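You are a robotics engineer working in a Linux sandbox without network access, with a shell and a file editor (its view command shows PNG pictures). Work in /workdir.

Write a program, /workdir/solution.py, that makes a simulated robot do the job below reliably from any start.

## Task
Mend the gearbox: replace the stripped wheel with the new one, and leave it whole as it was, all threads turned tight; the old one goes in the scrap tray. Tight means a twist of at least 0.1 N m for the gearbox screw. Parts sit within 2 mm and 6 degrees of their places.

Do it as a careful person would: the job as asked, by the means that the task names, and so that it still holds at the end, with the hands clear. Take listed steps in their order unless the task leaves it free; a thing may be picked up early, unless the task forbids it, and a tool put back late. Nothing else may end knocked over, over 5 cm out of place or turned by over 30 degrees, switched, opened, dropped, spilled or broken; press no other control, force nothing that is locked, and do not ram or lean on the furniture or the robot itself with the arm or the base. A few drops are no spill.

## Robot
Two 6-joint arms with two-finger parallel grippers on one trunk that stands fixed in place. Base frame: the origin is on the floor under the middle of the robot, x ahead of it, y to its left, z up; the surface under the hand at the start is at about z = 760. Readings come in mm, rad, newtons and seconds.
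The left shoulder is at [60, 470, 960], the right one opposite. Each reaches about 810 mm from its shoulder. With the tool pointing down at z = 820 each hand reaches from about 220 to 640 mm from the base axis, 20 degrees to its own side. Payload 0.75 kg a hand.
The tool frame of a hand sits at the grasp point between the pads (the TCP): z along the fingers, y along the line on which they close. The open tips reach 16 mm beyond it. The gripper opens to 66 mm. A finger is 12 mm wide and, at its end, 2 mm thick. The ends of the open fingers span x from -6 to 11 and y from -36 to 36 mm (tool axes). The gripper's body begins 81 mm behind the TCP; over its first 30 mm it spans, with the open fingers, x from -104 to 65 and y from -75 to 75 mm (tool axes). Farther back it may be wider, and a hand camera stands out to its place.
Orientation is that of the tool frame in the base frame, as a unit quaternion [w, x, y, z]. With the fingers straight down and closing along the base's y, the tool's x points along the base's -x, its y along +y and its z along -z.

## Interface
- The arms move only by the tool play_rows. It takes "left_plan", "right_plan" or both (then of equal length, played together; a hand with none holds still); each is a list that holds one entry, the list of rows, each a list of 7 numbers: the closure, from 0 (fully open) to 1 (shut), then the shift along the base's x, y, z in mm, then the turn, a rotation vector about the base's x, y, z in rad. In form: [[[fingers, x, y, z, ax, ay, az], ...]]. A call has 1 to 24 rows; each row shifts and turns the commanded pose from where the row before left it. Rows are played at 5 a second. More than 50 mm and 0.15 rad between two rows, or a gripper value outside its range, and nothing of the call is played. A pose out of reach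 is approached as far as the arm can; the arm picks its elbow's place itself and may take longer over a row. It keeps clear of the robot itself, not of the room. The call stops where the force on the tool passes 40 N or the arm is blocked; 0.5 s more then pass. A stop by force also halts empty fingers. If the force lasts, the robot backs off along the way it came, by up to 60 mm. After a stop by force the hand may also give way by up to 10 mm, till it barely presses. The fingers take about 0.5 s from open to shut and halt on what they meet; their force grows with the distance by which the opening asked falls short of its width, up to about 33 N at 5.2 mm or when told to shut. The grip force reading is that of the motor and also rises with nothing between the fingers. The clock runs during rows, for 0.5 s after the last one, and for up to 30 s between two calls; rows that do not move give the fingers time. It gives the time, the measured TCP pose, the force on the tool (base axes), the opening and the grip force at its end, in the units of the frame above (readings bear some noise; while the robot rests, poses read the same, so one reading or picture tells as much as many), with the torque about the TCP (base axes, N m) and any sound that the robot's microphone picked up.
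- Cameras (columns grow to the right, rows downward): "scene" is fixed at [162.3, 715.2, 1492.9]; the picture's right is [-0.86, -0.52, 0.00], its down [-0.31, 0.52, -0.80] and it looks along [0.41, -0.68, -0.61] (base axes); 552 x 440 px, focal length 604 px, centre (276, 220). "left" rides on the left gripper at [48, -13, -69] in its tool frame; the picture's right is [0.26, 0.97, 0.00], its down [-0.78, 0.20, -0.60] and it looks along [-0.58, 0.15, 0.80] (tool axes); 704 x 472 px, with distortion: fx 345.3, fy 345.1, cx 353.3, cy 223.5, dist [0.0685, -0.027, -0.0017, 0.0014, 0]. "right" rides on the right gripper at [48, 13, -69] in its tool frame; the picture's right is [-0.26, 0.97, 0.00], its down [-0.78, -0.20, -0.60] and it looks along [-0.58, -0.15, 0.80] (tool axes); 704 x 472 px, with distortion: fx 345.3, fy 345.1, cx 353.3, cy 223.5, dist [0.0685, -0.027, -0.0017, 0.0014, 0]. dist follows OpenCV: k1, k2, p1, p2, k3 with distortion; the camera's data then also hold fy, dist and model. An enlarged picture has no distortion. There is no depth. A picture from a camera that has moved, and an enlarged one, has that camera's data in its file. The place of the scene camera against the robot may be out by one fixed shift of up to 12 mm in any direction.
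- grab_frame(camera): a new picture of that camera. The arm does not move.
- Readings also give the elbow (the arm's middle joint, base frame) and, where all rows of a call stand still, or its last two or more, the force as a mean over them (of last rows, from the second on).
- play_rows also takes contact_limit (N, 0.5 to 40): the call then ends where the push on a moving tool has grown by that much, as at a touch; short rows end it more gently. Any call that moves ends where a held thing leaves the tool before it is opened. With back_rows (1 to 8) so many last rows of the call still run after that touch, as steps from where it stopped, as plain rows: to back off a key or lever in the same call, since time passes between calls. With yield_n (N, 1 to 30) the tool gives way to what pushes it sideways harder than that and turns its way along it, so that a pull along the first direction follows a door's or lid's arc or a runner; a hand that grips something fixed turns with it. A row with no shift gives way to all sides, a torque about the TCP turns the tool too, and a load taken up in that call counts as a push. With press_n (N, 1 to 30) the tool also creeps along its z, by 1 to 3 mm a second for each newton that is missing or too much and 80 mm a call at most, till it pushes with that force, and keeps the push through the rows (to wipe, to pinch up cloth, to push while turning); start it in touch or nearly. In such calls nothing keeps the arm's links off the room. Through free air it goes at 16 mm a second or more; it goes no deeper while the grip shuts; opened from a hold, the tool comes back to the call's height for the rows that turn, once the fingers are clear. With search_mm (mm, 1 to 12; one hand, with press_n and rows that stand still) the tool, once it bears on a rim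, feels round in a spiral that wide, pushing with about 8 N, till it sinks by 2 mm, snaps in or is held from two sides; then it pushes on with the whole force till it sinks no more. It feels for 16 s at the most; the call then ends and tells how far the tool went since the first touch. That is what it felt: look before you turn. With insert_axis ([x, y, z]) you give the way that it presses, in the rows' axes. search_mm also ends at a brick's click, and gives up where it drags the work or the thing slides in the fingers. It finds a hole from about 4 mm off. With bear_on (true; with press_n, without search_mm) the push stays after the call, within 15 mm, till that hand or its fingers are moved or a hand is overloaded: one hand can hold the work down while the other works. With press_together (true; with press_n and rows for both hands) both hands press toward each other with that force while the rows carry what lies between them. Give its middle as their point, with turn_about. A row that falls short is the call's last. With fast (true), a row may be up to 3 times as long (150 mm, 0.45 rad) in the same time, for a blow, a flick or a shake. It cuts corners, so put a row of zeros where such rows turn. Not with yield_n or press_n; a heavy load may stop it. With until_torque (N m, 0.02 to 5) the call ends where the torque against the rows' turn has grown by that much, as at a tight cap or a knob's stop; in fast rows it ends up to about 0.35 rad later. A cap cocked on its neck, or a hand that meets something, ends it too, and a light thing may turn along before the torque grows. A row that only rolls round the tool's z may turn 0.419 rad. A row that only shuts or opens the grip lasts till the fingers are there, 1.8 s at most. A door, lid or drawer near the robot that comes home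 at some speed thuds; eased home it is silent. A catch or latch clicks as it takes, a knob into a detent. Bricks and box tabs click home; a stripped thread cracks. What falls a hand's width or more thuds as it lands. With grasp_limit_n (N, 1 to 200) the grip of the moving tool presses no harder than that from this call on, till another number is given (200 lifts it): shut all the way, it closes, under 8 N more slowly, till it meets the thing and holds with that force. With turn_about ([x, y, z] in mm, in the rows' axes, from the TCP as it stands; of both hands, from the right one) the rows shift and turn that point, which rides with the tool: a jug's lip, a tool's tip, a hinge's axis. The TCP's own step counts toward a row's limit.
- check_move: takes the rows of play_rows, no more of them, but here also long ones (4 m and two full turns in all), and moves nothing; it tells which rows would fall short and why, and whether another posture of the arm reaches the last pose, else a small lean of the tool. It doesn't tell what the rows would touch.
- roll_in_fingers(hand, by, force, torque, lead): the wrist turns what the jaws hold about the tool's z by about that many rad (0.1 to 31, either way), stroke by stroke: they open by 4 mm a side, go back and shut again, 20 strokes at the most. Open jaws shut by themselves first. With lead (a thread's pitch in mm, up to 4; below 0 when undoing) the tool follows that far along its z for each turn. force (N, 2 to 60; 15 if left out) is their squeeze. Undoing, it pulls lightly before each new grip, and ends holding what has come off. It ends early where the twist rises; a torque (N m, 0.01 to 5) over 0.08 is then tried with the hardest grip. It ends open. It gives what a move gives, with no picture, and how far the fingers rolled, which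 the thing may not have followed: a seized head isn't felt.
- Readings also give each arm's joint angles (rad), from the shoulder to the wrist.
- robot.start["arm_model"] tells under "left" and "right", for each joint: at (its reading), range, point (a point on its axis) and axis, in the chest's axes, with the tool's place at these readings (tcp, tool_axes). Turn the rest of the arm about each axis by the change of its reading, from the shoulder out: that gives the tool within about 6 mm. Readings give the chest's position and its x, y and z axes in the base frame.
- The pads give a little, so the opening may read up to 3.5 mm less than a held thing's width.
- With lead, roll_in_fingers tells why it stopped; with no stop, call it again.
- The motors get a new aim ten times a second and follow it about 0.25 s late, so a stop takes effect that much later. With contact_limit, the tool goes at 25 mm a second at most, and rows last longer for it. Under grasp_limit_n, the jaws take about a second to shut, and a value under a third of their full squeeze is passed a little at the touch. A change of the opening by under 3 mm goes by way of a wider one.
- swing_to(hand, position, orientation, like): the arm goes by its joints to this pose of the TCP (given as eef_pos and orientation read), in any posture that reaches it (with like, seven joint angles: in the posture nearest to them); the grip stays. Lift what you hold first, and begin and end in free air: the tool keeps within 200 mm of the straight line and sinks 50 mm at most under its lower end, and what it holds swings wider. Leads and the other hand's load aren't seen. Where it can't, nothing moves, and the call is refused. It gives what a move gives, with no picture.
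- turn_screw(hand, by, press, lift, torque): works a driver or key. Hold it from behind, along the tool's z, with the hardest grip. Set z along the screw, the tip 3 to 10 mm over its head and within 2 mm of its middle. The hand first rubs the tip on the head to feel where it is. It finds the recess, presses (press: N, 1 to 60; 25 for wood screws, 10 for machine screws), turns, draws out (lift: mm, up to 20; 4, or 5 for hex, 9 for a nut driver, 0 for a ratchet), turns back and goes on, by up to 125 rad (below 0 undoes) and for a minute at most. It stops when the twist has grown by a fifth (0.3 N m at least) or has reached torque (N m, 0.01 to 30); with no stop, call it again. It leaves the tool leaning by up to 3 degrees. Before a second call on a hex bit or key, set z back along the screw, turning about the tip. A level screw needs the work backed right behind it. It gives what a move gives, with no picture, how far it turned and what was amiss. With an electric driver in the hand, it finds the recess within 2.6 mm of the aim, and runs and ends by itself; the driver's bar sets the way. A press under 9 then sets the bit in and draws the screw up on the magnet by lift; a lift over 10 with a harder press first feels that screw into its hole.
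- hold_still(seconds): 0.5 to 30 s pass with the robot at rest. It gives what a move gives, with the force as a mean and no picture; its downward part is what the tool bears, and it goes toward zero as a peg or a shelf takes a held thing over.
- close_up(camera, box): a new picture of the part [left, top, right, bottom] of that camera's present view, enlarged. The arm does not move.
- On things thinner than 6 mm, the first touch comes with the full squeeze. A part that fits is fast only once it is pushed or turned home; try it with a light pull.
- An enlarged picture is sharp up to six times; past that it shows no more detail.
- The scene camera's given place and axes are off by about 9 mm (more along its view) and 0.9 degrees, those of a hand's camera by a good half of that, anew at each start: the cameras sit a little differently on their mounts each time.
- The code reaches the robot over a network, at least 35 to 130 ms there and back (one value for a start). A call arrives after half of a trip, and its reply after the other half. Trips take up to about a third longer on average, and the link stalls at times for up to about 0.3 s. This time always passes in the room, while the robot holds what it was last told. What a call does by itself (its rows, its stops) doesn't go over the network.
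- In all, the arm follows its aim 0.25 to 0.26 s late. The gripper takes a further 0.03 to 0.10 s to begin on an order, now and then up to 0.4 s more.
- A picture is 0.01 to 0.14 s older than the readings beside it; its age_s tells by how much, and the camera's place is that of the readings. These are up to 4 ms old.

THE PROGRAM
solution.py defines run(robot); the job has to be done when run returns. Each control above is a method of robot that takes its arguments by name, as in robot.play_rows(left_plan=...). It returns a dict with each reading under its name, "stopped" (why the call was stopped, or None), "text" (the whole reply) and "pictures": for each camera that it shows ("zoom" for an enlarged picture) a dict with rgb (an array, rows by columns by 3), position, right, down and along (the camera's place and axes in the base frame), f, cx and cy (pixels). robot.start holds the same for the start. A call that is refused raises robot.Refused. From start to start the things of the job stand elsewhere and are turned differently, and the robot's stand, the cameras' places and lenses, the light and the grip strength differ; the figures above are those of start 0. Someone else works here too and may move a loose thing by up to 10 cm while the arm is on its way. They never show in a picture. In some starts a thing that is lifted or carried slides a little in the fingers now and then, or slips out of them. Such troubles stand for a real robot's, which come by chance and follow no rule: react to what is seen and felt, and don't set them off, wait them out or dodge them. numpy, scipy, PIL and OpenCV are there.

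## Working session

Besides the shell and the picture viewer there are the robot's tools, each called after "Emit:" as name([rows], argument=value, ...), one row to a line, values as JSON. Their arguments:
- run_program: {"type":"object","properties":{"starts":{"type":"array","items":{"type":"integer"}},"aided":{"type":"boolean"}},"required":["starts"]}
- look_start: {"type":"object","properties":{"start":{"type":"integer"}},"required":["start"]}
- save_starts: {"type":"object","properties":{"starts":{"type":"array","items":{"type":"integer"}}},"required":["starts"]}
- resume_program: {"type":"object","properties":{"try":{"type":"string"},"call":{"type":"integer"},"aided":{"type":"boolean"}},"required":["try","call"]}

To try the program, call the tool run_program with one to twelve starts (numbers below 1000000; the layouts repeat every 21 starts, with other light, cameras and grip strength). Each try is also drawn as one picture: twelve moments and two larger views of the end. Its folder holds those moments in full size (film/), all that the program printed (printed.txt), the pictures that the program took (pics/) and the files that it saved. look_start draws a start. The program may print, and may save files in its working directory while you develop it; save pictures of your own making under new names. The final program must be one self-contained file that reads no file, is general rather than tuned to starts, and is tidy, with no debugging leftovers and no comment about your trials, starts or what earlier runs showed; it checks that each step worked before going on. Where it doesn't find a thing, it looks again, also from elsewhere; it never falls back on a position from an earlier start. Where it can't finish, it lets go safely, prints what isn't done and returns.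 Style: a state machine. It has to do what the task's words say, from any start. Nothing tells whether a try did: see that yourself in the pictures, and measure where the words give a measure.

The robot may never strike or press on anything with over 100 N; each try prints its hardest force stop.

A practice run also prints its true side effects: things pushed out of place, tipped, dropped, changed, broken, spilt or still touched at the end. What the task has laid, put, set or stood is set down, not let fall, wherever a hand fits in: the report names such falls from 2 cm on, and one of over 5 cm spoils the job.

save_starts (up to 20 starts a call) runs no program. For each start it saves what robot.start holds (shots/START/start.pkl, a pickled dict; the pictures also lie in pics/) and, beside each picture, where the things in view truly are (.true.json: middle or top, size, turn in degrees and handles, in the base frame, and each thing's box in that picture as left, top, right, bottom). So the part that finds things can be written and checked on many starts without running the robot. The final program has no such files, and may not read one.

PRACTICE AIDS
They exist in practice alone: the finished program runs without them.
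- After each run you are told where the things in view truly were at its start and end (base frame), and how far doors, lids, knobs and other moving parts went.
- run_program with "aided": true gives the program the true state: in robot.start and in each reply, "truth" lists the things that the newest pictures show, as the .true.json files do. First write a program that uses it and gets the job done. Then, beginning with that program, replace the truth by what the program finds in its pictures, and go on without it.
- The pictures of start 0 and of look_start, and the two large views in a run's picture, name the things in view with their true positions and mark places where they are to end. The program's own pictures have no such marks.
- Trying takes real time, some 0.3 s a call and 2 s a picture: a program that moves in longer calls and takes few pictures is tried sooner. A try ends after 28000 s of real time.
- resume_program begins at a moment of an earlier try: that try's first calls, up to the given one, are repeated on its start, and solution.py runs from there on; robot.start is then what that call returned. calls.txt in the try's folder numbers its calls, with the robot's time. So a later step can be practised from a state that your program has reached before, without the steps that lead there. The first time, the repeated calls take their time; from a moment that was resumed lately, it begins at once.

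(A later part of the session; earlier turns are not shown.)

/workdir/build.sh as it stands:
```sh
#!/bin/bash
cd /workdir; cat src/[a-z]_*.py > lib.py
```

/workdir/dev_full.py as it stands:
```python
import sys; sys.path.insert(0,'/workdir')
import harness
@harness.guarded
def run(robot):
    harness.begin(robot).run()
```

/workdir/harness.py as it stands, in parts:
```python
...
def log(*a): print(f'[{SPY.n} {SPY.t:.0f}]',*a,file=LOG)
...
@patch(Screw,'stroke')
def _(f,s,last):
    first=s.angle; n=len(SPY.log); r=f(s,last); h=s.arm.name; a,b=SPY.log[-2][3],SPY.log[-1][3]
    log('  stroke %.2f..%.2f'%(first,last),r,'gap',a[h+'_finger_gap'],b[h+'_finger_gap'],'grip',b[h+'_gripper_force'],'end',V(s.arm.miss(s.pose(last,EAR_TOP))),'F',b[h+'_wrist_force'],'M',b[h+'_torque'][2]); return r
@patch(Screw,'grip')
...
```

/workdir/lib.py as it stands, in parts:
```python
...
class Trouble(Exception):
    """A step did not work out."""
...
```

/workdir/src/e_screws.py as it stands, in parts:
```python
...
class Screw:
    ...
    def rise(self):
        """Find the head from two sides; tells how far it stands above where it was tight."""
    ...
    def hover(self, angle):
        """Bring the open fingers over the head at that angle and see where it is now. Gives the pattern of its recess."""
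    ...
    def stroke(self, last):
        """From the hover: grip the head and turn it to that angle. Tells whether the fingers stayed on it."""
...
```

```bash
cd /workdir; cat src/c_models.py src/d_arm.py
```

```text
# ---------------------------------------------------------------- the kit and the fingers
# Kit frame: origin on the board's face under the gearbox shaft, x across the board, z up.

BOARD_MIDDLE, BOARD_SIZE = np.array([39.8, -19.9, 0.0]), (259.2, 638.6)
BOARD_THICKNESS = 12.0
TRAY_PLACE = np.array([95.0, -270.0, 4.0])
SCREWDRIVER = (-30.0, -252.0)
EAR_BEARING, EAR_RADIUS, EAR_TOP = np.radians(55), 55.0, 42.5
FIXTURES = [(0, 0, 66), (105, 120, 10), (70, 228, 5)]  # x, y and radius of what stands on the free half of the board
TIP_Z = 16.0


def board_shape():
    shape = Shape().rectangle(BOARD_MIDDLE, BOARD_SIZE, (1, -1), 7)
    for y in (-175, -130):
        shape.circle((-45, y, 14.7), 8, (0, 1), 20).circle((-45, y, 14.7), 2.8, (-1, -1), 8)
    shape.circle((105, 120, 11.8), 9, (0, 1), 20)
    for angle in np.radians([185, 100.1]):
        shape.rectangle(54.25 * heading(angle) + 8.6 * UP, (11.5, 15.8), (0, 1), 2.5, angle)
    for x in (15.8, 87.9):
        shape.rectangle((x, -125, 31.8), (10, 29.9), (0, 1), 3)
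    shape.rectangle((52.8, -180.2, 31.8), (20.2, 10.2), (0, 1), 3)
    shape.solid([(52 + 30 * np.cos(a), y, 31 + 30 * np.sin(a)) for a in np.arange(16) * np.pi / 8 for y in (-165, -40)])
    shape.solid(drum(0, 0, 0, 42, 46), drum(0, 0, 42, 53, 40)).solid(drum(0, 0, 53, 70, 13))
    for side in (-1, 1):
        shape.solid(drum(*(side * EAR_RADIUS * heading(EAR_BEARING))[:2], 0, 47, 11))
    shape.solid(drum(*SCREWDRIVER, 0, 30, 13), drum(*SCREWDRIVER, 50, 98, 24))
    return shape.solid(box(TRAY_PLACE[0] + np.array([-53, 53]), TRAY_PLACE[1] + np.array([-55, 55]), (0, 26)))


def finger_shape(gap):
    """The outlines of both fingers as the hand's camera sees them, in the tool frame."""
    shape = Shape()
    for side in (-1, 1):
        mirror, tip = np.array([1, side, 1]), np.array([0, gap / 2, TIP_Z])
        for start, end, out, count in (((9.01, 1.59, 0), (13.04, 11.93, -22), (0, 1, 1), 24),
                                       ((-0.97, 0, 0), (9.01, 0, 0), (0, -1, 0), 16),
                                       ((-0.97, 0, 0), (-15.41, 4, -40), (0, -1, 0), 24)):
            shape.line(mirror * (tip + start), mirror * (tip + end), mirror * out, (-1, -1), count)
    return shape


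def finger_solids(gap):
    solids = []
    for side in (-1, 1):
        ys = side * (gap / 2 + np.array([0, 1.6, 3, 24, 52]))
        solids.append(np.vstack([box((-1, 9), ys[:2], (TIP_Z,)), box((-18, 17.5), ys[2:4], (-30,))]))
        solids.append(np.vstack([box((-18, 17.5), ys[2::2], (-25,)), box((-28, 22), ys[2::2], (-50,))]))
    return solids


def housing_shape():
    """The open gearbox, in a frame under its shaft whose x axis points at a screw."""
    shape = Shape().circle(40 * UP, 45.75, (0, 0), 64).circle(40 * UP, 41.8, (0, 0), 48)
    shape.circle(52.2 * UP, 3.4, (0, 0), 12).circle(50 * UP, 5.05, (0, 0), 16)
    for side in (-1, 1):
        boss = (side * EAR_RADIUS, 0, 39.6)
        shape.circle(boss, 8.8, (0, 0), 12, arc=np.array([-1.2, 1.2]) + (side < 0) * np.pi)
        shape.circle(boss, 2.95, (-1, -1), 12)
    return shape


def cover_shape():
    shape = Shape().circle(18.2 * UP, 39.8, (0, 0), 64).circle(35.3 * UP, 12.3, (0, 0), 24)
    for side in (-1, 1):
        shape.circle(9 * UP, 45.7, (0, 0), 32, arc=np.array([0.2, np.pi - 0.2]) + (side < 0) * np.pi)
        shape.circle((side * EAR_RADIUS, 0, 8.8), 8.8, (0, 0), 20, arc=np.array([-1.9, 1.9]) + (side < 0) * np.pi)
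    return shape.solid(drum(0, 0, 9, 18.2, 39.8)).solid(drum(0, 0, 18, 35.3, 14))


def wheel_shape():
    shape = Shape().circle(13.9 * UP, 30.25, (-1, -1), 72).circle(27.5 * UP, 5.3, (-1, -1), 20)
    return shape.circle(27.5 * UP, 11.95, (0, 0), 28).solid(drum(0, 0, 14, 27.5, 12))


def ring_shape():
    shape = Shape().circle(4.5 * UP, 15, (0, 0), 48).circle(4.7 * UP, 5.7, (0, 0), 20)
    return shape.circle(0.4 * UP, 15, (0, 0), 32).solid(drum(0, 0, 0, 4.5, 13.6))


def head_shape():
    """A screw's head, in a frame on its top."""
    return Shape().circle(0 * UP, 4.5, (0, 0), 40).circle(-UP, 5.5, (0, 0), 32).circle(0 * UP, 3.25, (0, 0), 20)


@dataclass(frozen=True, eq=False)
class Part:
    """A loose thing, in a frame under its middle."""
    name: str
    shape: Shape
    face: tuple  # radius and height of a circle on which its colour shows
    colour: str
    footprint: tuple = ()  # x and radius of discs that cover it
    height: float = 0.0
    tips: float = 0.0  # how high the fingertips stand when they hold it
    width: float = 0.0  # between the fingers
    seat: float = 0.0  # height of its bottom in the gearbox
    entry: float = 0.0  # how far above the seat it first meets the gearbox
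    symmetry: int = 72


BOARD, HOUSING, HEAD = board_shape(), housing_shape(), head_shape()
COVER = Part("cover", cover_shape(), (27, 18), "dark", ((0, 46), (-EAR_RADIUS, 10), (EAR_RADIUS, 10)),
             height=35, tips=21, width=27, seat=34, entry=12, symmetry=2)
RING = Part("thrust ring", ring_shape(), (10.5, 5), "brass", ((0, 22),),
            height=5, tips=-0.5, width=28.5, seat=42, entry=10)
WHEEL = dict(footprint=((0, 37),), height=28, tips=15.5, width=22.8, seat=14, entry=38)
OLD_WHEEL = Part("stripped wheel", wheel_shape(), (21, 14), "tan", **WHEEL)
NEW_WHEEL = Part("new wheel", wheel_shape(), (21, 14), "light", **WHEEL)
TRAY = Part("scrap tray", Shape().rectangle(22 * UP, (104, 109.5), (0, 0), 3), (47, 12), "red", height=22)

# ---------------------------------------------------------------- one arm with its camera

class Trouble(Exception):
    """A step did not work out."""


JOINTS = [0, 1, 3, 4, 5, 6]
TOOL_DOWN = np.diag([-1.0, 1.0, -1.0, 1.0])
FULL_GAP = 66.0
TIP = np.array([4.0, 0.0, TIP_Z])
TRAVEL_HEIGHT = 135.0
DEAD_BAND = np.array([4.5, 13, 10, 4, 3, 5]) * 1e-3
SAG = np.array([1, 19, 9, 0, 1, 1]) * 1e-3
USUAL_LEAD = np.outer([-1, 1], DEAD_BAND) - SAG
SIDEWAYS = [0, 3, 5]
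READING_WEIGHT = (0.0005 / np.array([.15, .15, .15, .001, .001, .001])) ** 2
# What is unknown about an arm: joint offsets, the camera's seat on the hand, the kit's pose.
OFFSETS, MOUNT, KIT = slice(0, 6), slice(6, 12), slice(12, 18)
DOUBT = np.array([.015, .015, .02, .035, .035, .05, 5, 5, 5, .008, .008, .008, 25, 25, 5, .005, .005, .04])
SCATTER = np.array([.3, .3, .3, .002, .002, .002])


def camera_pose(picture):
    axes = np.column_stack([picture["right"], picture["down"], picture["along"]])
    return frame(picture["position"], turn_of(axes))


class Arm:
    """Moves one hand to poses in the kit frame; pictures of the board teach it where it truly is."""

    def __init__(self, robot, name):
        self.robot, self.name, self.side = robot, name, 1 if name == "left" else -1
        start, model = robot.start, robot.start["arm_model"][name]
        chest = np.array(start["chest position"], float)
        self.zero = np.array(model["at"])[JOINTS]
        self.limits = np.array(model["range"])[JOINTS]
        self.pivots = np.array(model["point"])[JOINTS] + chest
        self.axes = np.array([axis / norm(axis) for axis in np.array(model["axis"])[JOINTS]])
        self.home = frame(np.array(model["tcp"]) + chest, turn_of(np.array(model["tool_axes"]).T))
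        self.take(start)
        self.aim, self.opening = self.read, FULL_GAP
        self.first_picture = start["pictures"][name]
        self.given_mount = inv(self.read) @ camera_pose(self.first_picture)
        self.lead = USUAL_LEAD.copy()
        self.forget()

    def forget(self):
        """Drop all that pictures have taught; till the kit is found, its frame is that of the base."""
        self.rough_kit = np.eye(4)
        self.errors, self.covariance = np.zeros(18), np.diag(DOUBT ** 2)
        self.sightings = []

    # -- kinematics

    def take(self, reply):
        w, x, y, z = reply[self.name + "_orientation"]
        self.reply = reply
        self.read = frame(reply[self.name + "_eef_pos"], Rotation.from_quat([x, y, z, w]).as_rotvec())
        self.gap = reply[self.name + "_finger_gap"]
        coarse = np.array(reply[self.name + "_joint angles"])[JOINTS]
        tool, jacobian = self.forward(coarse)
        weighted = jacobian.T * READING_WEIGHT
        self.joints = coarse + np.linalg.solve(weighted @ jacobian + np.eye(6), weighted @ step_between(tool, self.read))

    def forward(self, joints):
        """The tool's pose as it would be read, and its Jacobian."""
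        link, pivots, axes = np.eye(4), [], []
        for pivot, axis, angle in zip(self.pivots, self.axes, joints - self.zero):
            pivots.append(carry(link, pivot))
            axes.append(link[:3, :3] @ axis)
            joint = frame(turn=axis * angle)
            joint[:3, 3] = pivot - joint[:3, :3] @ pivot
            link = link @ joint
        tool = link @ self.home
        return tool, np.c_[np.cross(axes, tool[:3, 3] - np.array(pivots)), axes].T

    def solve(self, read, joints):
        scale = np.array([1, 1, 1, 200, 200, 200])
        for _ in range(40):
            tool, jacobian = self.forward(joints)
            miss, jacobian = step_between(tool, read) * scale, jacobian * scale[:, None]
            if np.abs(miss).max() < 0.002:
                break
            change = np.linalg.solve(jacobian.T @ jacobian + 4 * np.eye(6), jacobian.T @ miss)
            joints = joints + change * min(1, 0.3 / np.abs(change).max())
            joints[2] = max(joints[2], 0.1)
        return joints

    def base(self, errors):
        """The base frame as seen from the kit."""
        return inv(self.rough_kit @ frame(errors[KIT][:3], errors[KIT][3:]))

    def mount(self, errors):
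        return self.given_mount @ frame(errors[MOUNT][:3], errors[MOUNT][3:])

    def true_tool(self, joints, errors):
        return self.base(errors) @ self.forward(joints + errors[OFFSETS])[0]

    def true_camera(self, joints, errors):
        return self.true_tool(joints, errors) @ self.mount(errors)

    @property
    def tool(self):
        return self.true_tool(self.joints, self.errors)

    @property
    def shoulder(self):
        return carry(self.base(self.errors), self.pivots[1])

    def joints_for(self, tool):
        """Joint readings that put the tool at a pose in the kit frame."""
        goal = inv(self.base(self.errors)) @ tool
        outward = bearing(goal[:3, 3] - self.pivots[1])
        swing = wrapped(outward - bearing(self.home[:3, 3] - self.pivots[1])) * self.axes[0, 2]
        roll = wrapped(outward - bearing(goal[:3, 1]) + np.pi / 2) * (self.axes[5] @ self.home[:3, 2])
        guess = np.array([self.zero[0] + swing, 0.7, 1.1, 0.0, 1.3, roll])
        return self.solve(goal, guess) - self.errors[OFFSETS]

    def reaches(self, tool, bend):
        joints = self.joints_for(tool)
        within = np.all((joints > self.limits[:, 0] + 0.06) & (joints < self.limits[:, 1] - 0.06))
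        return within and joints[2] > bend

    def azimuth(self, point):
        return bearing(np.asarray(point) - self.shoulder)

    def distance(self, point):
        return norm((np.asarray(point) - self.shoulder)[:2])

    def least_lean(self, poses_at):
        """The least outward lean of the fingers with which the arm comfortably reaches the poses for that lean."""
        for lean in np.radians(np.arange(10, 46, 2.5)):
            if all(self.reaches(pose, bend=0.8 - 0.5 * lean) for pose in poses_at(lean)):
                return lean
        raise Trouble(f"the {self.name} arm does not reach there")

    # -- motion

    def play(self, steps, gap=None):
        """Command read poses, and finger gaps given as plain numbers, one after the other. Tells why it stopped, if it did."""
        rows, last = [], self.aim
        self.opening = self.opening if gap is None else gap
        for step in steps:
            self.opening, pose = (step, last) if np.isscalar(step) else (self.opening, step)
            way = step_between(last, pose)
            count = int(max(norm(way[:3]) / 45, norm(way[3:]) / 0.42, norm(np.cross(way[3:], pose[:3, 2])) / 0.14)) + 1
            rows += [[float(np.clip(1 - self.opening / FULL_GAP, 0, 1)), *(way / count).tolist()]] * count
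            last = pose
        for first in range(0, len(rows), 24):
            batch = rows[first:first + 24]
            fast = any(norm(row[4:]) > 0.148 for row in batch)
            self.take(self.robot.play_rows(**{self.name + "_plan": [batch]}, fast=fast))
            if self.reply["stopped"]:
                self.aim = self.forward(self.joints + self.lead.mean(axis=0))[0]
                return self.reply["stopped"]
        self.aim = last
        return None

    def trace(self, path, gap=None, learn=0.0, slack=0.0):
        """Move along a path of joints; each joint's command leads it by what its friction takes."""
        commands, here, last_way = [], self.joints, np.zeros(6)
        middle, half = self.lead.mean(axis=0), (self.lead[1] - self.lead[0]) / 2
        driven = np.ptp([here] + [joints for joints in path if not np.isscalar(joints)], axis=0) >= slack
        for joints in path:
            if np.isscalar(joints):
                commands.append(joints)
                continue
            way = np.clip((joints - here) / 0.005, -1, 1) * driven
            way = np.where((np.abs(way) < 1) & (way * last_way >= 0) & last_way.any(), last_way, way)
            if np.abs(way - last_way).max() > 0.9:
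                commands.append(self.forward(here + middle + 0.8 * half * way)[0])
            commands.append(self.forward(joints + middle + half * way)[0])
            here, last_way = joints, way
        stopped = self.play(commands, gap)
        if learn and not stopped and here[2] > 0.4:
            miss = np.clip(here - self.joints, -0.01, 0.01) * (np.abs(last_way) == 1)
            self.lead += learn * miss * (0.8 + 0.2 * np.outer([-1, 1], last_way))
            self.lead = np.clip(self.lead, USUAL_LEAD - 0.015, USUAL_LEAD + 0.015)
        return stopped

    def swing_to(self, joints):
        """Go to these joints by an absolute order, after which the commanded pose is known exactly."""
        joints = joints + self.lead.mean(axis=0)
        aim = self.forward(joints)[0]
        x, y, z, w = Rotation.from_matrix(aim[:3, :3]).as_quat().tolist()
        try:
            self.take(self.robot.swing_to(hand=self.name, position=aim[:3, 3].tolist(), orientation=[w, x, y, z],
                                          like=np.insert(joints, 2, 0).tolist()))
        except self.robot.Refused:
            return False
        self.aim = aim
        return True

    def set_gap(self, gap):
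        self.play([gap])

    def lifted(self, joints, height):
        """These joints with the shoulder raised till the tool is at least that high."""
        joints = joints.copy()
        for _ in range(4):
            tool = self.true_tool(joints, self.errors)
            joints[1] -= max(height - tool[2, 3], 0) / norm((tool[:3, 3] - self.shoulder)[:2])
        return joints

    def travel(self, tool, gap=None):
        """Go to a pose by way of the free air above the kit."""
        begin, goal, here = self.joints, self.joints_for(tool), self.tool
        height = min(TRAVEL_HEIGHT, max(here[2, 3], tool[2, 3]) + norm((tool - here)[:2, 3]) / 2)
        count = int(np.abs((goal - begin) * [14, 14, 10, 9, 9, 3]).max()) + 1
        over = [self.lifted(begin + (goal - begin) * k / count, height) for k in range(count + 1)]
        if here[2, 3] < height - 15:
            self.go(over[:1])
        self.swing_to(self.joints)
        self.go(over[1:] + [goal], gap=gap, learn=0.6)

    def go(self, path, **options):
        stopped = self.trace(path, **options)
        if stopped:
            raise Trouble(f"the {self.name} arm was stopped: {stopped}")

    def glide(self, *tools, **options):
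        """Go through these poses in straight lines."""
        self.go([self.joints_for(tool) for tool in tools], **options)

    def miss(self, tool):
        """The way from the fingertips to where they are in that pose."""
        return carry(tool, TIP) - carry(self.tool, TIP)

    def run_up(self, tool, rise):
        """A path that comes straight down on a pose; the sideways joints come home above it, always from one side."""
        goal, above = self.joints_for(tool), self.joints_for(raised(tool, rise))
        above[SIDEWAYS] = goal[SIDEWAYS]
        aside = above.copy()
        aside[SIDEWAYS] -= 0.012
        return [aside, above, goal]

    def is_at(self, tool, within):
        """Whether the fingertips are within so many mm of that pose, along each of the tool's axes."""
        return np.all(np.abs(self.miss(tool) @ tool[:3, :3]) < within)

    def come_down(self, tool, rise, within, shift=(0, 0, 0)):
        """Come down, if need be again and again, till the tool is at a pose; gives the shift of the aim that does it."""
        back_up = []
        for gain in (0.7, 0.6, 0.5, 0.4, 0.4, 0.3, 0.3, 0.3):
            self.go(back_up + self.run_up(frame(shift) @ tool, rise))
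            miss = self.miss(tool)
            if self.is_at(tool, within):
                return shift + 0.3 * miss
            if miss[2] < -8:
                break
            shift = np.clip(shift + gain * np.clip(miss, -3, 3), -6, 6)
            back_up = [self.joints_for(raised(self.tool, rise))]
        raise Trouble(f"the {self.name} hand does not get down to its place")

    def rest_pose(self):
        point = carry(self.base(self.errors), (310, self.side * 340, 1040))
        return hand_pose(point, self.azimuth(point))

    # -- looking

    def picture(self, box_=None):
        if box_ is None:
            return self.robot.grab_frame(camera=self.name)["pictures"][self.name]
        return self.robot.close_up(camera=self.name, box=box_)["pictures"]["zoom"]

    def view_of(self, picture):
        view = View(picture, self.true_camera(self.joints, self.errors))
        view.hide(finger_solids(self.gap), self.tool)
        return view

    def look(self):
        """A new view, after the board in it has corrected the arm's idea of where it is."""
        view = self.view_of(self.picture())
        self.sight_board(view)
        return view

    def look_closely(self, point, width):
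        """An enlarged view of so many pixels' width round a point."""
        whole = View(self.first_picture, self.true_camera(self.joints, self.errors))
        half = whole.size * width / whole.size[0] / 2
        middle = np.clip(whole.project(point)[0], half, whole.size - half)
        return self.view_of(self.picture(np.r_[middle - half, middle + half].astype(int).tolist()))

    def sight_fingers(self, pictures):
        """Find the camera's seat from the open fingers, which stay dark while all else passes by."""
        brightest = dict(pictures[0], rgb=np.max([picture["rgb"] for picture in pictures], axis=0))
        view = View(brightest, self.given_mount)
        fit = Fit([view], finger_shape(FULL_GAP), np.eye(4), DOUBT[MOUNT], pivot=view.pose, starts=60,
                  reaches=WIDE_SEARCH)
        if fit.share < 0.85:
            return False
        self.learn(None, inv(fit.pose) @ view.pose, fit.information, SCATTER / 3)
        return True

    def sight_board(self, view):
        """Match the board in the present view, and learn from that where the arm is."""
        view.pose = self.true_camera(self.joints, self.errors)
        slope = slopes(lambda errors: twist(inv(view.pose) @ self.true_camera(self.joints, errors)), self.errors)[1]
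        spread = np.linalg.cholesky(slope @ self.covariance @ slope.T + np.diag((2 * SCATTER) ** 2))
        doubt = norm(spread[:3]) + 300 * norm(spread[3:])
        starts = int(np.clip(5 * doubt - 20, 1, 200))
        fit = Fit([view], BOARD, np.eye(4), spread, pivot=view.pose, starts=starts,
                  reaches=WIDE_SEARCH if starts > 1 else (8, 5))
        if fit.count < 30 or fit.share < 0.5 or norm(fit.deviation) > 5.5:
            return False
        self.learn(self.joints, inv(fit.pose) @ view.pose, fit.information, SCATTER)
        view.pose = self.true_camera(self.joints, self.errors)
        return True

    def learn(self, joints, camera, information, scatter):
        """Add a measured camera pose (on the hand, if there are no joints) and refit the arm's errors."""
        root = inv(np.linalg.cholesky(inv(information + 1e-6 * np.eye(6)) + np.diag(scatter ** 2)))
        self.sightings.append((joints, inv(camera), root))

        def misses(errors):
            return np.concatenate([errors / DOUBT] + [
                root @ twist(back @ (self.mount(errors) if at is None else self.true_camera(at, errors)))
                for at, back, root in self.sightings])

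        for _ in range(2):
            miss, slope = slopes(misses, self.errors)
            self.covariance = inv(slope.T @ slope)
            self.errors = self.errors - self.covariance @ slope.T @ miss


def hand_pose(point, azimuth, lean=0.0, roll=0.0, grip=(0, 0, 0)):
    """The tool pose with its point `grip` at `point`, the fingers leaning out along the azimuth."""
    leaning = frame(point, UP * azimuth) @ frame(turn=(0, -lean, 0))
    return leaning @ frame(turn=UP * roll) @ TOOL_DOWN @ frame(-np.array(grip, float))


def grasp_pose(point, azimuth, lean):
    """The tool pose that holds a thing upright over a point, the fingertips' lower corner level with it."""
    x = 2.5 + 8 * lean
    return hand_pose(point + UP * (9 - x) * np.sin(lean), azimuth, lean, grip=(x, 0, TIP_Z))


def find_board(views, height):
    """The kit's rough pose in the base frame: a grey plate on the light table, a red tray in its corner."""
    grid, middle, reach = 6.0, np.array([430.0, 0.0, height]), 64
    plate, red = 0, 0
    for view in views:
        image, valid = view.from_above(middle, 720, grid)
        gray = image.mean(axis=2) / np.percentile(view.gray, 90)
        is_red = image[..., 0] > 1.8 * image[..., 1] + 10
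        plate = plate + valid * np.where(gray < 0.6, 1.0, -1.0) * (gray > 0.1)
        red = red + valid * is_red * 1.0
    y, x = np.mgrid[-reach:reach + 1, -reach:reach + 1] * grid
    best = (-np.inf, None)
    for yaw in np.arange(90) * np.pi / 45:
        local = np.stack([x, y, 0 * x], axis=2) @ frame(turn=UP * yaw)[:3, :3]
        beyond = (np.abs(local[..., :2]) - np.array(BOARD_SIZE) / 2).max(axis=2)
        tray = np.abs(local + BOARD_MIDDLE - TRAY_PLACE)[..., :2].max(axis=2) < 60
        layers = ((plate, np.where(beyond < 0, 1.0, -1.0 * (beyond < 40))), (red, 4.0 * tray))
        score = sum(cv2.matchTemplate(a.astype(np.float32), b.astype(np.float32), cv2.TM_CCORR) for a, b in layers)
        _, peak, _, (column, row) = cv2.minMaxLoc(score)
        if peak > best[0]:
            centre = middle + [(column + reach) * grid - 720, (row + reach) * grid - 720, 0]
            best = (peak, frame(centre, UP * yaw) @ frame(-BOARD_MIDDLE))
    return best[1]
```

```bash
cd /workdir; cat src/e_screws.py src/f_job.py
```

```text
# ---------------------------------------------------------------- a screw, turned between the fingertips

TURN = 2 * np.pi
THREAD = 6.0  # mm that a screw travels from tight to free, one a turn
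HEAD_TOP, HEAD_WIDTH = 47.0, 9.7
HOVER = 61.0
WIDE, NARROW = 22.0, 14.5
SHORT_STROKE = 0.95


def arc(first, last):
    return np.linspace(first, last, int(abs(last - first) / 0.4) + 2)[1:]


class Screw:
    """One of the cover's screws. Once undone, it stays hanging in the cover's ear."""

    def __init__(self, arm, place):
        self.arm, self.place, self.azimuth = arm, place * [1, 1, 0], arm.azimuth(place)
        self.top, self.tight_top = HEAD_TOP, None
        self.shift = np.zeros(3)
        self.angle = None
        for self.lean in np.radians(np.arange(0, 13, 1.0)):
            if arm.reaches(self.pose(0, HOVER), bend=0.42):
                break
        else:
            raise Trouble("a screw is out of reach")
        # The fingers have room to open only where they stand along the cover's wall.
        self.angles = [a for a in np.linspace(-2.9, 2.9, 117)
                       if abs(np.sin(self.azimuth + a - bearing(place))) < 0.48
                       and arm.reaches(self.pose(a, HOVER), bend=0.2)]

    def pose(self, angle, height):
        """The tool round the head at a roll angle, with its fingertips at that height."""
        return hand_pose(self.place + UP * (height + 5), self.azimuth, self.lean, angle, grip=(2.5, 0, TIP_Z - 5))

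    def span(self, angle):
        """The angles at which to grip and to let go, for a stroke of that angle or as near it as can be."""
        return min(((first, last) for first in self.angles for last in self.angles),
                   key=lambda pair: abs(pair[1] - pair[0] - angle) + 0.01 * abs(sum(pair)))

    def sight_head(self):
        """A close view, and the middle of the head's top if it is as high as reckoned."""
        guess = frame(self.place + UP * self.top)
        view = self.arm.look_closely(guess[:3, 3], 150)
        votes, head = view.likely_places(HEAD, guess, 8, 0.15, 1)[0]
        if votes < 0.25:
            raise Trouble("a screw's head is not to be seen")
        return view, head[:3, 3]

    def rise(self):
        """Find the head from two sides; tells how far it stands above where it was tight."""
        arm, across, total = self.arm, [], 0
        for roll in (-1.45, 1.45)[::1 if arm.joints[5] < 0 else -1]:
            arm.travel(self.pose(roll, HOVER + 3), gap=30)
            view, point = self.sight_head()
            ray = point - view.pose[:3, 3]
            across.append(np.eye(3) - np.outer(ray, ray) / (ray @ ray))
            total = total + across[-1] @ point
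        top = np.linalg.solve(sum(across), total)
        if norm(across[-1] @ (top - point)) > 1.5 or not -2 < top[2] - HEAD_TOP < THREAD + 4:
            raise Trouble("two views of a screw disagree")
        self.place, self.top, self.angle = top * [1, 1, 0], top[2], None
        if self.tight_top is None:
            self.tight_top = self.top
        return self.top - self.tight_top

    def lift_off(self):
        """The path on which the fingers open wide and leave the head."""
        arm = self.arm
        return [WIDE, WIDE, arm.joints_for(raised(arm.tool, 8)), arm.joints_for(raised(arm.tool, 18))]

    def hover(self, angle):
        """Bring the open fingers over the head at that angle and see where it is now. Gives the pattern of its recess."""
        arm = self.arm
        if self.angle is None:
            arm.travel(self.pose(angle, HOVER), gap=WIDE)
        else:
            arm.go(self.lift_off() + [arm.joints_for(self.pose(a, HOVER)) for a in arc(self.angle, angle)])
        arm.swing_to(arm.joints)
        view, top = self.sight_head()
        if norm(top[:2] - self.place[:2]) > 4:
            raise Trouble("a screw is not where it was")
        self.place, self.angle = self.place + 0.7 * (top * [1, 1, 0] - self.place), angle
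        gray = view.from_above(top, 2.9, 0.1)[0].mean(axis=2)
        return cv2.GaussianBlur(gray, None, 1) - cv2.GaussianBlur(gray, None, 6)

    def grip(self):
        """Come down wide round the head, narrow the fingers, stand them on the cover's ear and shut them."""
        arm, target = self.arm, self.pose(self.angle, EAR_TOP)
        for depth in (2.5, 4, 4):
            self.shift = arm.come_down(raised(target, 4), 14, within=(2.2, 1.5, 2), shift=self.shift)
            arm.go([NARROW, arm.joints_for(raised(frame(self.shift) @ target, -depth))])
            if arm.is_at(target, within=(3, 2.5, 2.2)):
                arm.set_gap(0)
                if abs(arm.gap - HEAD_WIDTH) < 1.8:
                    return
            arm.go(self.lift_off())
        raise Trouble("the fingers get no hold of a screw's head")

    def stroke(self, last):
        """From the hover: grip the head and turn it to that angle. Tells whether the fingers stayed on it."""
        arm, first = self.arm, self.angle
        self.grip()
        held = inv(self.pose(first, 0)) @ arm.tool
        arm.glide(*[self.pose(a, (a - first) / TURN - 2.5) @ held for a in arc(first, last)], slack=0.03)
        self.top = np.clip(self.top + (last - first) / TURN, self.tight_top, self.tight_top + THREAD)
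        self.angle = last
        return arm.gap > HEAD_WIDTH - 1.8

    def turn(self, turns):
        """Turn by about so many turns, outward if above 0."""
        left = turns * TURN
        while left * np.sign(turns) > 1.2:
            first, last = self.span(left)
            self.hover(first)
            self.stroke(last)
            left -= last - first
        if self.angle is not None:
            self.arm.go(self.lift_off())

    def undo(self):
        for _ in range(4):
            left = THREAD - self.rise()
            if left < 1.8:
                return self.turn(max(left, 0) + 0.8)
            self.turn(left + 0.2)
        raise Trouble("a screw does not come out")

    def run_in(self):
        """Turn the screw in till about a turn or less is left."""
        for _ in range(4):
            turns = min(self.rise() - 0.7, THREAD - 0.5)
            if turns < 0.9:
                return
            self.turn(-turns)
        raise Trouble("a screw does not go in")

    def tighten(self):
        """Short strokes, till the head stands still while the fingers, at full squeeze, slip round it."""
        first, last = self.span(-SHORT_STROKE)
        before, slips = self.hover(first), 0
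        for _ in range(24):
            kept = self.stroke(last)
            after = self.hover(first)
            still = cv2.matchTemplate(before, after[4:-4, 4:-4], cv2.TM_CCOEFF_NORMED).max() > 0.85
            before, slips = after, slips + kept if still else 0
            if slips == 3:
                break
        if slips < 3 or self.rise() > 1.5:
            raise Trouble("a screw does not come tight on its seat")


# ---------------------------------------------------------------- finding and moving the parts

BOARD_HEIGHT = 772.0
CARRY_HEIGHT = 76.0
# Where each camera first looks at the board from: the point below the hand, its height, the hand's roll.
SURVEY = {"right": [((0, -70), 170, 0.0), ((10, -130), 150, 1.7), ((-10, -90), 140, -1.7), ((-20, -50), 115, 0.3)],
          "left": [((10, 70), 170, 0.0), ((20, 130), 150, -1.7), ((10, 90), 140, 1.7), ((10, 50), 115, -0.3)]}
SEARCH = [(20, 200), (110, 180), (-40, 110), (80, 300), (-60, 280), (90, 40), (0, 0), (-50, -120), (90, -140), (60, -270)]
LEVEL = [2, 2, 1, .02, .02, .1]
TILTED = [4, 4, 6, .2, .2, .1]
SEATED = [.5, .5, 3, .03, .03, .03]
HELD = [3, .7, 3, .02, .1, .03]
SLID = [4, .7, 4, .05, .3, .1]


def recognised(view, part, fit):
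    radius, height = part.face
    x, y = fit.pose[:2, 3]
    return (fit.share > 0.6 and fit.count > 0.3 * len(part.shape.points) and -160 < x < 185 and abs(y) < 420
            and view.colour(carry(fit.pose, drum(0, 0, height, height, radius))) == part.colour)


def spot(view, part, guess, half):
    """The pose of a part in a view, sought in a square round a guess; None if it is not there."""
    def merit(fit):
        return fit.score - 10 * abs(np.sin(yaw_of(fit.pose) - yaw_of(guess)))

    seeds = [guess] + [pose for _, pose in view.likely_places(part.shape, guess, half, 1, 3)]
    if part.symmetry == 2:
        seeds = [seed @ frame(turn=UP * yaw) for seed in seeds for yaw in np.arange(12) * np.pi / 12]
    fits = sorted((Fit([view], part.shape, seed, LEVEL, reaches=(5, 3)) for seed in seeds), key=merit, reverse=True)
    level = [fit for fit in fits if recognised(view, part, fit)]
    if level and level[0].share > 0.8:
        return level[0].pose
    tilted = [Fit([view], part.shape, fit.guess, TILTED, starts=12, reaches=(10, 6)) for fit in fits[:3]]
    ranked = [(merit(fit) + 6, fit) for fit in level] + [(merit(fit), fit) for fit in tilted if recognised(view, part, fit)]
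    return max(ranked, key=lambda entry: entry[0])[1].pose if ranked else None


def spot_around(view, part, point, half):
    """The pose of a part that lies on the board or on the table beside it."""
    poses = (spot(view, part, frame((*point, height)), half) for height in (0, -BOARD_THICKNESS))
    return next((pose for pose in poses if pose is not None), None)


class Bench:
    """Both arms, and what is known of where the parts are."""

    def __init__(self, robot):
        self.robot = robot
        self.arms = {name: Arm(robot, name) for name in ("right", "left")}
        self.at_work = None
        self.held = None
        self.gearbox = frame(turn=UP * EAR_BEARING)
        self.places = {part: self.seat(part) for part in (COVER, RING, OLD_WHEEL)}
        self.places[TRAY] = frame(TRAY_PLACE)
        self.taken = []

    def seat(self, part):
        return raised(self.gearbox, part.seat)

    def use(self, arm):
        """Park the other arm, so that this one has the room."""
        if self.at_work not in (None, arm):
            self.at_work.travel(self.at_work.rest_pose())
        self.at_work = arm
        return arm

    def nearest_arm(self, *points):
        return min(self.arms.values(), key=lambda arm: max(arm.distance(point) for point in points))

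    # -- looking

    def locate_kit(self, attempt):
        """Find the board, and teach each arm from several views where it truly is. Each attempt looks from other places."""
        self.use(None)
        pictures = {}
        for arm in self.arms.values():
            arm.forget()
            if attempt:
                point = np.array([260 + 15 * attempt, arm.side * (230 - 15 * attempt), 1075])
                arm.travel(hand_pose(point, 0.2 * (-1) ** attempt), gap=FULL_GAP)
            pictures[arm] = [arm.picture() if attempt else arm.first_picture]
        views = {arm: arm.view_of(pictures[arm][0]) for arm in self.arms.values()}
        kit = find_board(views.values(), BOARD_HEIGHT)
        for arm, view in views.items():
            arm.rough_kit = kit
            arm.sight_board(view)
            arm.swing_to(arm.joints_for(arm.rest_pose()))
        for arm in self.arms.values():
            self.use(arm)
            sightings = 0
            for point, height, roll in SURVEY[arm.name]:
                away = np.r_[point, 0] - arm.shoulder * [1, 1, 0]
                place = arm.shoulder * [1, 1, 0] + away * min(1, 545 / norm(away)) + UP * (height + 8 * attempt)
                arm.travel(hand_pose(place, bearing(away), roll=roll + 0.3 * np.sin(2 * attempt)), gap=FULL_GAP)
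                pictures[arm].append(arm.picture())
                sightings += arm.sight_board(arm.view_of(pictures[arm][-1]))
            if sightings < 3 or not arm.sight_fingers(pictures[arm]):
                raise Trouble(f"the {arm.name} camera does not make out the board and the fingers")

    def look_at(self, arm, point, roll=0.0, distance=76):
        point = np.r_[point[:2], max(point[2], 30)]

        def outlook(lean):
            return [hand_pose(point, arm.azimuth(point), lean, roll, grip=(18 - 0.3 * distance, 0, distance))]

        self.use(arm).travel(*outlook(arm.least_lean(outlook)), gap=FULL_GAP)
        return arm.look()

    def look_for(self, arm, part, guess):
        view = self.look_at(arm, guess[:3, 3] + UP * part.height / 2)
        pose = spot(view, part, guess, 25)
        if pose is None:
            pose = spot_around(view, part, guess[:2, 3], 130)
            if pose is not None:
                pose = spot(self.look_at(arm, pose[:3, 3] + UP * part.height / 2), part, pose, 25)
        return pose

    def search(self, part, around):
        """Places where wide views from one lookout after the other seem to show the part."""
        for roll in (0.0, 1.7, -1.7):
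            for point in sorted(SEARCH, key=lambda point: norm(point - around[:2])):
                view = self.look_at(self.nearest_arm(np.r_[point, 0]), np.r_[point, 0], roll, distance=150)
                pose = spot_around(view, part, point, 200)
                if pose is not None:
                    yield pose

    def find(self, part, arm):
        """Where the part is now, as this arm sees it: looks where it was last, and then all over the board."""
        last = self.places.get(part)
        pose = None if last is None else self.look_for(arm, part, last)
        candidates = self.search(part, np.array(SEARCH[0]) if last is None else last[:3, 3])
        while pose is None:
            guess = next(candidates, None)
            if guess is None:
                raise Trouble(f"the {part.name} is nowhere to be seen")
            pose = self.look_for(arm, part, guess)
        self.places[part] = pose
        return pose

    def open_gearbox(self, arm):
        """A view into the gearbox, which also tells how it stands in its cradle."""
        for roll in (0.0, 0.6, -0.6):
            view = self.look_at(arm, UP * 40, roll)
            fit = Fit([view], HOUSING, self.gearbox, [1, 1, .2, .003, .003, .02], starts=4)
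            if fit.share > 0.55 and fit.count > 50:
                self.gearbox = frame(fit.pose[:3, 3] * [1, 1, 0], UP * yaw_of(fit.pose))
                return view
        raise Trouble("the open gearbox is not to be made out")

    def is_seated(self, part, view):
        fit = Fit([view], part.shape, self.seat(part), SEATED, starts=4)
        return recognised(view, part, fit) and norm(fit.step[:3]) < 1.8 and norm(fit.step[3:]) < 0.06

    def free_place(self, part, yaws):
        """A pose on the board, at one of these yaws, that leaves room round the part and is near the gearbox."""
        def discs(thing, pose):
            return [(*carry(pose, (x, 0, 0))[:2], radius) for x, radius in thing.footprint]

        others = np.array(FIXTURES + self.taken + [disc for other, pose in self.places.items() if other is not part
                                                   for disc in discs(other, pose)])

        def merit(pose):
            room = min((norm(others[:, :2] - (x, y), axis=1) - others[:, 2] - radius).min()
                       for x, y, radius in discs(part, pose))
            return min(room, 22) - 0.03 * norm(pose[:2, 3])

        rim = part.footprint[0][1]
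        return max((frame((x, y, 0), UP * yaw) for yaw in yaws
                    for x in np.arange(rim - 88, 115, 6) for y in np.arange(70, 298 - rim, 6)), key=merit)

    # -- handling

    def take(self, arm, part, target, azimuth):
        """Pick a part up from where it was just seen, such that at the target the fingers will lean along the azimuth."""
        def swerve(pose):
            return abs(wrapped(yaw_of(pose) - yaw_of(target) + azimuth - arm.azimuth(pose[:3, 3])))

        def grasp(lean):
            return grasp_pose(UP * part.tips, azimuth - yaw_of(target), lean)

        source = min((self.places[part] @ frame(turn=UP * TURN * k / part.symmetry) for k in range(part.symmetry)),
                     key=swerve)
        stations = (source, target, aloft(source), aloft(target))
        lean = arm.least_lean(lambda lean: [pose @ grasp(lean) for pose in stations])
        self.pick(arm, part, source, source @ grasp(lean))

    def pick(self, arm, part, pose, tool):
        rise = part.height - part.tips + 10
        self.use(arm).travel(raised(tool, rise + 8), gap=part.width + 14)
        arm.come_down(tool, rise, within=(2, 2.5, 1.4))
        arm.set_gap(0)
        if abs(arm.gap - part.width) > 2.5:
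            raise Trouble(f"the fingers missed the {part.name}")
        in_hand = inv(arm.tool) @ pose
        in_hand[1, 3] = (inv(tool) @ pose)[1, 3]
        self.held = (part, in_hand)
        self.lift()

    def lift(self):
        arm, (part, in_hand) = self.at_work, self.held
        rise = CARRY_HEIGHT - (arm.tool @ in_hand)[2, 3]
        if rise > 0:
            arm.glide(*[raised(arm.tool, z) for z in np.linspace(0, rise, int(rise / 15) + 2)[1:]])

    def check_hold(self):
        """Make sure that the part is still in the fingers, and see how it sits there."""
        arm, (part, in_hand) = self.at_work, self.held
        if abs(arm.gap - part.width) > 3:
            raise Trouble(f"the {part.name} has left the fingers")
        view = arm.look_closely(carry(arm.tool, TIP), 280) if part is RING else arm.view_of(arm.picture())
        for spread, starts in ((HELD, 12), (SLID, 60)):
            fit = Fit([view], part.shape, arm.tool @ in_hand, spread, pivot=arm.tool @ frame((3, 0, 13)),
                      starts=starts, reaches=(16, 10, 6))
            if fit.share > 0.6:
                self.held = (part, inv(arm.tool) @ fit.pose)
                return True
        return False

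    def carry_to(self, target):
        arm, (part, in_hand) = self.at_work, self.held
        start = aloft(arm.tool @ in_hand)
        way = step_between(start, aloft(target))
        count = int(norm(way[:3]) / 45) + 1
        arm.swing_to(arm.joints)
        arm.glide(*[stepped(start, way * k / count) @ inv(in_hand) for k in range(1, count + 1)])

    def lay_down(self, target):
        """Carry the held part to a free place, and let go once it rests there."""
        arm, part = self.at_work, self.held[0]
        self.carry_to(target)
        self.check_hold()
        tool = target @ inv(self.held[1])
        shift = arm.come_down(raised(tool, 10), 16, within=(3, 3, 3))
        if self.lower(frame(shift) @ tool, 10) > 5:
            self.taken.append((*target[:2, 3], 20))
            raise Trouble(f"something is in the way of the {part.name}")
        self.release()

    def insert(self, target):
        """Carry the held part over the gearbox, bring it down to its seat and let go."""
        arm, part = self.at_work, self.held[0]
        self.carry_to(target)
        for nudge in [np.zeros(3)] + [1.3 * heading(k * TURN / 3) * (part is not RING) for k in range(3)]:
            if not self.check_hold():
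                raise Trouble(f"the {part.name} sits badly in the fingers")
            tool = frame(nudge) @ target @ inv(self.held[1])
            aim = frame(arm.come_down(raised(tool, part.entry + 5), 16, within=(0.9, 0.8, 2))) @ tool
            if part is RING:
                # Pressed, the thin ring would cock: it is set over the shaft's tip and slides the last few mm.
                arm.glide(raised(aim, part.entry - 1.5))
                if arm.is_at(raised(tool, part.entry - 1.5), within=(1.2, 1.2, 1.5)):
                    return self.release()
            elif self.lower(aim, part.entry + 5) < 2.2:
                return self.release()
            self.lift()
        raise Trouble(f"the {part.name} does not go down to its place")

    def lower(self, tool, height):
        """Go down to a pose in steps and press lightly; tells how far above it the hand has come to a halt."""
        arm = self.at_work
        for z in np.linspace(height, -3, int((height + 3) / 9) + 2)[1:]:
            arm.glide(raised(tool, z))
            if -arm.miss(raised(tool, z))[2] > 4.5:
                break
        return -arm.miss(tool)[2]

    def release(self):
        arm, (part, in_hand) = self.at_work, self.held
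        self.places[part], self.held = arm.tool @ in_hand, None
        arm.set_gap(part.width + 12)
        arm.glide(raised(arm.tool, part.height - part.tips + 20))

    def let_go(self):
        """Set down what is held, free the fingers and lift them clear."""
        arm = self.at_work
        for way in (self.set_aside, self.set_down):
            if self.held is not None and abs(arm.gap - self.held[0].width) < 3:
                try:
                    way(arm, *self.held)
                except (Trouble, self.robot.Refused) as trouble:
                    print(f"setting down: {trouble}")
        if self.held is not None:
            part, in_hand = self.held
            self.places[part], self.held = frame((arm.tool @ in_hand)[:3, 3] * [1, 1, 0]), None
        if arm is not None:
            arm.trace([min(max(arm.gap + 5, 14), FULL_GAP), arm.joints_for(raised(arm.tool, 30))])

    def set_aside(self, arm, part, in_hand):
        yaw = yaw_of(arm.tool @ in_hand)
        self.lift()
        self.lay_down(frame(self.places[TRAY][:3, 3], UP * yaw) if part is OLD_WHEEL else self.free_place(part, [yaw]))

    def set_down(self, arm, part, in_hand):
        height = (arm.tool @ in_hand)[2, 3]
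        self.lower(raised(arm.tool, -height), height)
        self.release()


def aloft(pose):
    return raised(pose, CARRY_HEIGHT - pose[2, 3])
```

```bash
cd /workdir; cat src/g_states.py
```

```text
# ---------------------------------------------------------------- the state machine

class State(Enum):
    LOCATE = "find the gearbox"
    UNDO_SCREWS = "undo the screws"
    COVER_OFF = "take off the cover"
    RING_OFF = "take off the thrust ring"
    SCRAP_WHEEL = "put the stripped wheel in the scrap tray"
    WHEEL_ON = "fit the new wheel"
    RING_ON = "fit the thrust ring"
    COVER_ON = "fit the cover"
    DO_UP_SCREWS = "turn the screws tight"
    CLEAR = "take the hands away"
    DONE = "done"


TRIES = 7


class Job:
    """Each state does its step, checks it and names the next; after a Trouble it is entered afresh."""

    def __init__(self, robot):
        self.bench = Bench(robot)
        self.left, self.right = self.bench.arms["left"], self.bench.arms["right"]
        self.state = State.LOCATE
        self.failures = Counter()
        self.screws, self.undone, self.tight = [], set(), set()

    def run(self):
        while self.state is not State.DONE:
            try:
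                self.state = self.step()
            except (Trouble, self.bench.robot.Refused) as trouble:
                print(f"{self.state.value}: {trouble}")
                self.failures[self.state] += 1
                self.bench.let_go()
                if self.failures[self.state] == TRIES:
                    return self.give_up()
        print("The gearbox is mended.")

    def step(self):
        return getattr(self, self.state.name.lower())()

    def give_up(self):
        states = list(State)
        print("Not done: " + "; ".join(state.value for state in states[states.index(self.state):-1]))
        try:
            self.bench.use(None)
        except (Trouble, self.bench.robot.Refused) as trouble:
            print(f"{State.CLEAR.value}: {trouble}")

    def locate(self):
        bench = self.bench
        bench.locate_kit(self.failures[State.LOCATE])
        cover = bench.find(COVER, self.left)
        yaw = EAR_BEARING + wrapped(2 * (yaw_of(cover) - EAR_BEARING)) / 2
        bench.gearbox = frame(cover[:3, 3] * [1, 1, 0], UP * yaw)
        places = carry(bench.gearbox, [(EAR_RADIUS, 0, 0), (-EAR_RADIUS, 0, 0)])
        self.screws = [Screw(bench.nearest_arm(place), place) for place in places]
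        return State.UNDO_SCREWS

    def undo_screws(self):
        for screw in sorted(self.screws, key=lambda screw: screw.arm is self.left):
            if screw not in self.undone:
                self.bench.use(screw.arm)
                screw.undo()
                self.undone.add(screw)
        return State.COVER_OFF

    def take_off(self, part):
        bench, arm = self.bench, self.left
        if norm(bench.find(part, arm)[:2, 3]) < 70:
            yaw = yaw_of(bench.gearbox)
            place = bench.free_place(part, yaw + np.array([0.0, 0.4, 0.8]))
            bench.take(arm, part, place, arm.azimuth(np.zeros(3)) + yaw_of(place) - yaw)
            bench.lay_down(place)
            if norm(bench.find(part, arm)[:2, 3]) < 70:
                raise Trouble(f"the {part.name} is still on the gearbox")

    def cover_off(self):
        self.bench.find(NEW_WHEEL, self.left)
        self.take_off(COVER)
        return State.RING_OFF

    def ring_off(self):
        self.take_off(RING)
        return State.SCRAP_WHEEL

    def scrap_wheel(self):
        bench, arm = self.bench, self.right

        def in_tray():
            tray, wheel = bench.find(TRAY, arm), bench.find(OLD_WHEEL, arm)
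            return np.abs(carry(inv(tray), wheel[:3, 3])).max() < 18 and tilt_of(wheel) < 0.15

        if not in_tray():
            place = frame(bench.places[TRAY][:3, 3])
            bench.take(arm, OLD_WHEEL, place, np.pi / 2)
            bench.lay_down(place)
            if not in_tray():
                raise Trouble("the stripped wheel does not lie in the tray")
        return State.WHEEL_ON

    def fit(self, part):
        bench, arm = self.bench, self.left
        if not self.is_seated(part):
            bench.find(part, arm)
            bench.take(arm, part, bench.seat(part), arm.azimuth(np.zeros(3)))
            bench.insert(bench.seat(part))
            if not self.is_seated(part):
                raise Trouble(f"the {part.name} does not sit in its place")

    def is_seated(self, part):
        bench = self.bench
        if part is COVER and norm(bench.places[COVER][:2, 3]) < 20:
            return bench.is_seated(part, bench.look_at(self.left, UP * 50))
        return bench.is_seated(part, bench.open_gearbox(self.left))

    def wheel_on(self):
        self.fit(NEW_WHEEL)
        return State.RING_ON

    def ring_on(self):
        self.fit(RING)
        return State.COVER_ON

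    def cover_on(self):
        self.fit(COVER)
        return State.DO_UP_SCREWS

    def do_up_screws(self):
        for screw in sorted(self.screws, key=lambda screw: screw.arm is self.right):
            if screw not in self.tight:
                self.bench.use(screw.arm)
                screw.run_in()
                screw.tighten()
                self.tight.add(screw)
        return State.CLEAR

    def clear(self):
        self.bench.use(None)
        return State.DONE


def run(robot):
    Job(robot).run()
```

```bash
cd /workdir; python3 - <<'E'
import re
p='src/e_screws.py'; s=open(p).read()
s=s.replace('''SHORT_STROKE = 0.95


def arc(first, last):
    return np.linspace(first, last, int(abs(last - first) / 0.4) + 2)[1:]
''','''SHORT_STROKE = 0.95
BRISK, SLOW = 0.4, 0.05  # rad a row


def arc(first, last, pace=BRISK):
    return np.linspace(first, last, int(abs(last - first) / pace) + 2)[1:]
''')
s=s.replace('''    def stroke(self, last):''','''    def stroke(self, last, pace=BRISK):''')
s=s.replace('''for a in arc(first, last)], slack=0.03)''','''for a in arc(first, last, pace)], slack=0.03)''')
s=s.replace('''        """Short strokes, till the head stands still while the fingers, at full squeeze, slip round it."""''',
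'''        """Short strokes, till the head stands still while the fingers, at full squeeze, slip round it; then slow ones."""''')
s=s.replace('''            if slips == 3:
                break
        if slips < 3 or self.rise() > 1.5:
            raise Trouble("a screw does not come tight on its seat")
''','''            if slips == 2:
                break
        else:
            raise Trouble("a screw keeps turning")
        for _ in range(3):
            self.stroke(last, SLOW)
            self.hover(first)
        if self.rise() > 1.5:
            raise Trouble("a screw is stuck above its seat")
''')
open(p,'w').write(s)
p='harness.py'; s=open(p).read()
s=s.replace('''def _(f,s,last):
    first=s.angle; n=len(SPY.log); r=f(s,last);''','''def _(f,s,last,*pace):
    first=s.angle; n=len(SPY.log); r=f(s,last,*pace);''')
s=s.replace("log('  stroke %.2f..%.2f'%(first,last),r,","log('  stroke %.2f..%.2f'%(first,last),*pace,r,")
open(p,'w').write(s)
E
./build.sh; python3 -c "import harness"; cp dev_full.py solution.py; df -h /workdir | tail -1; du -sh runs
```

```text
/dev/vda        252G  2.9G   79G   4% /
1.4G	runs
```

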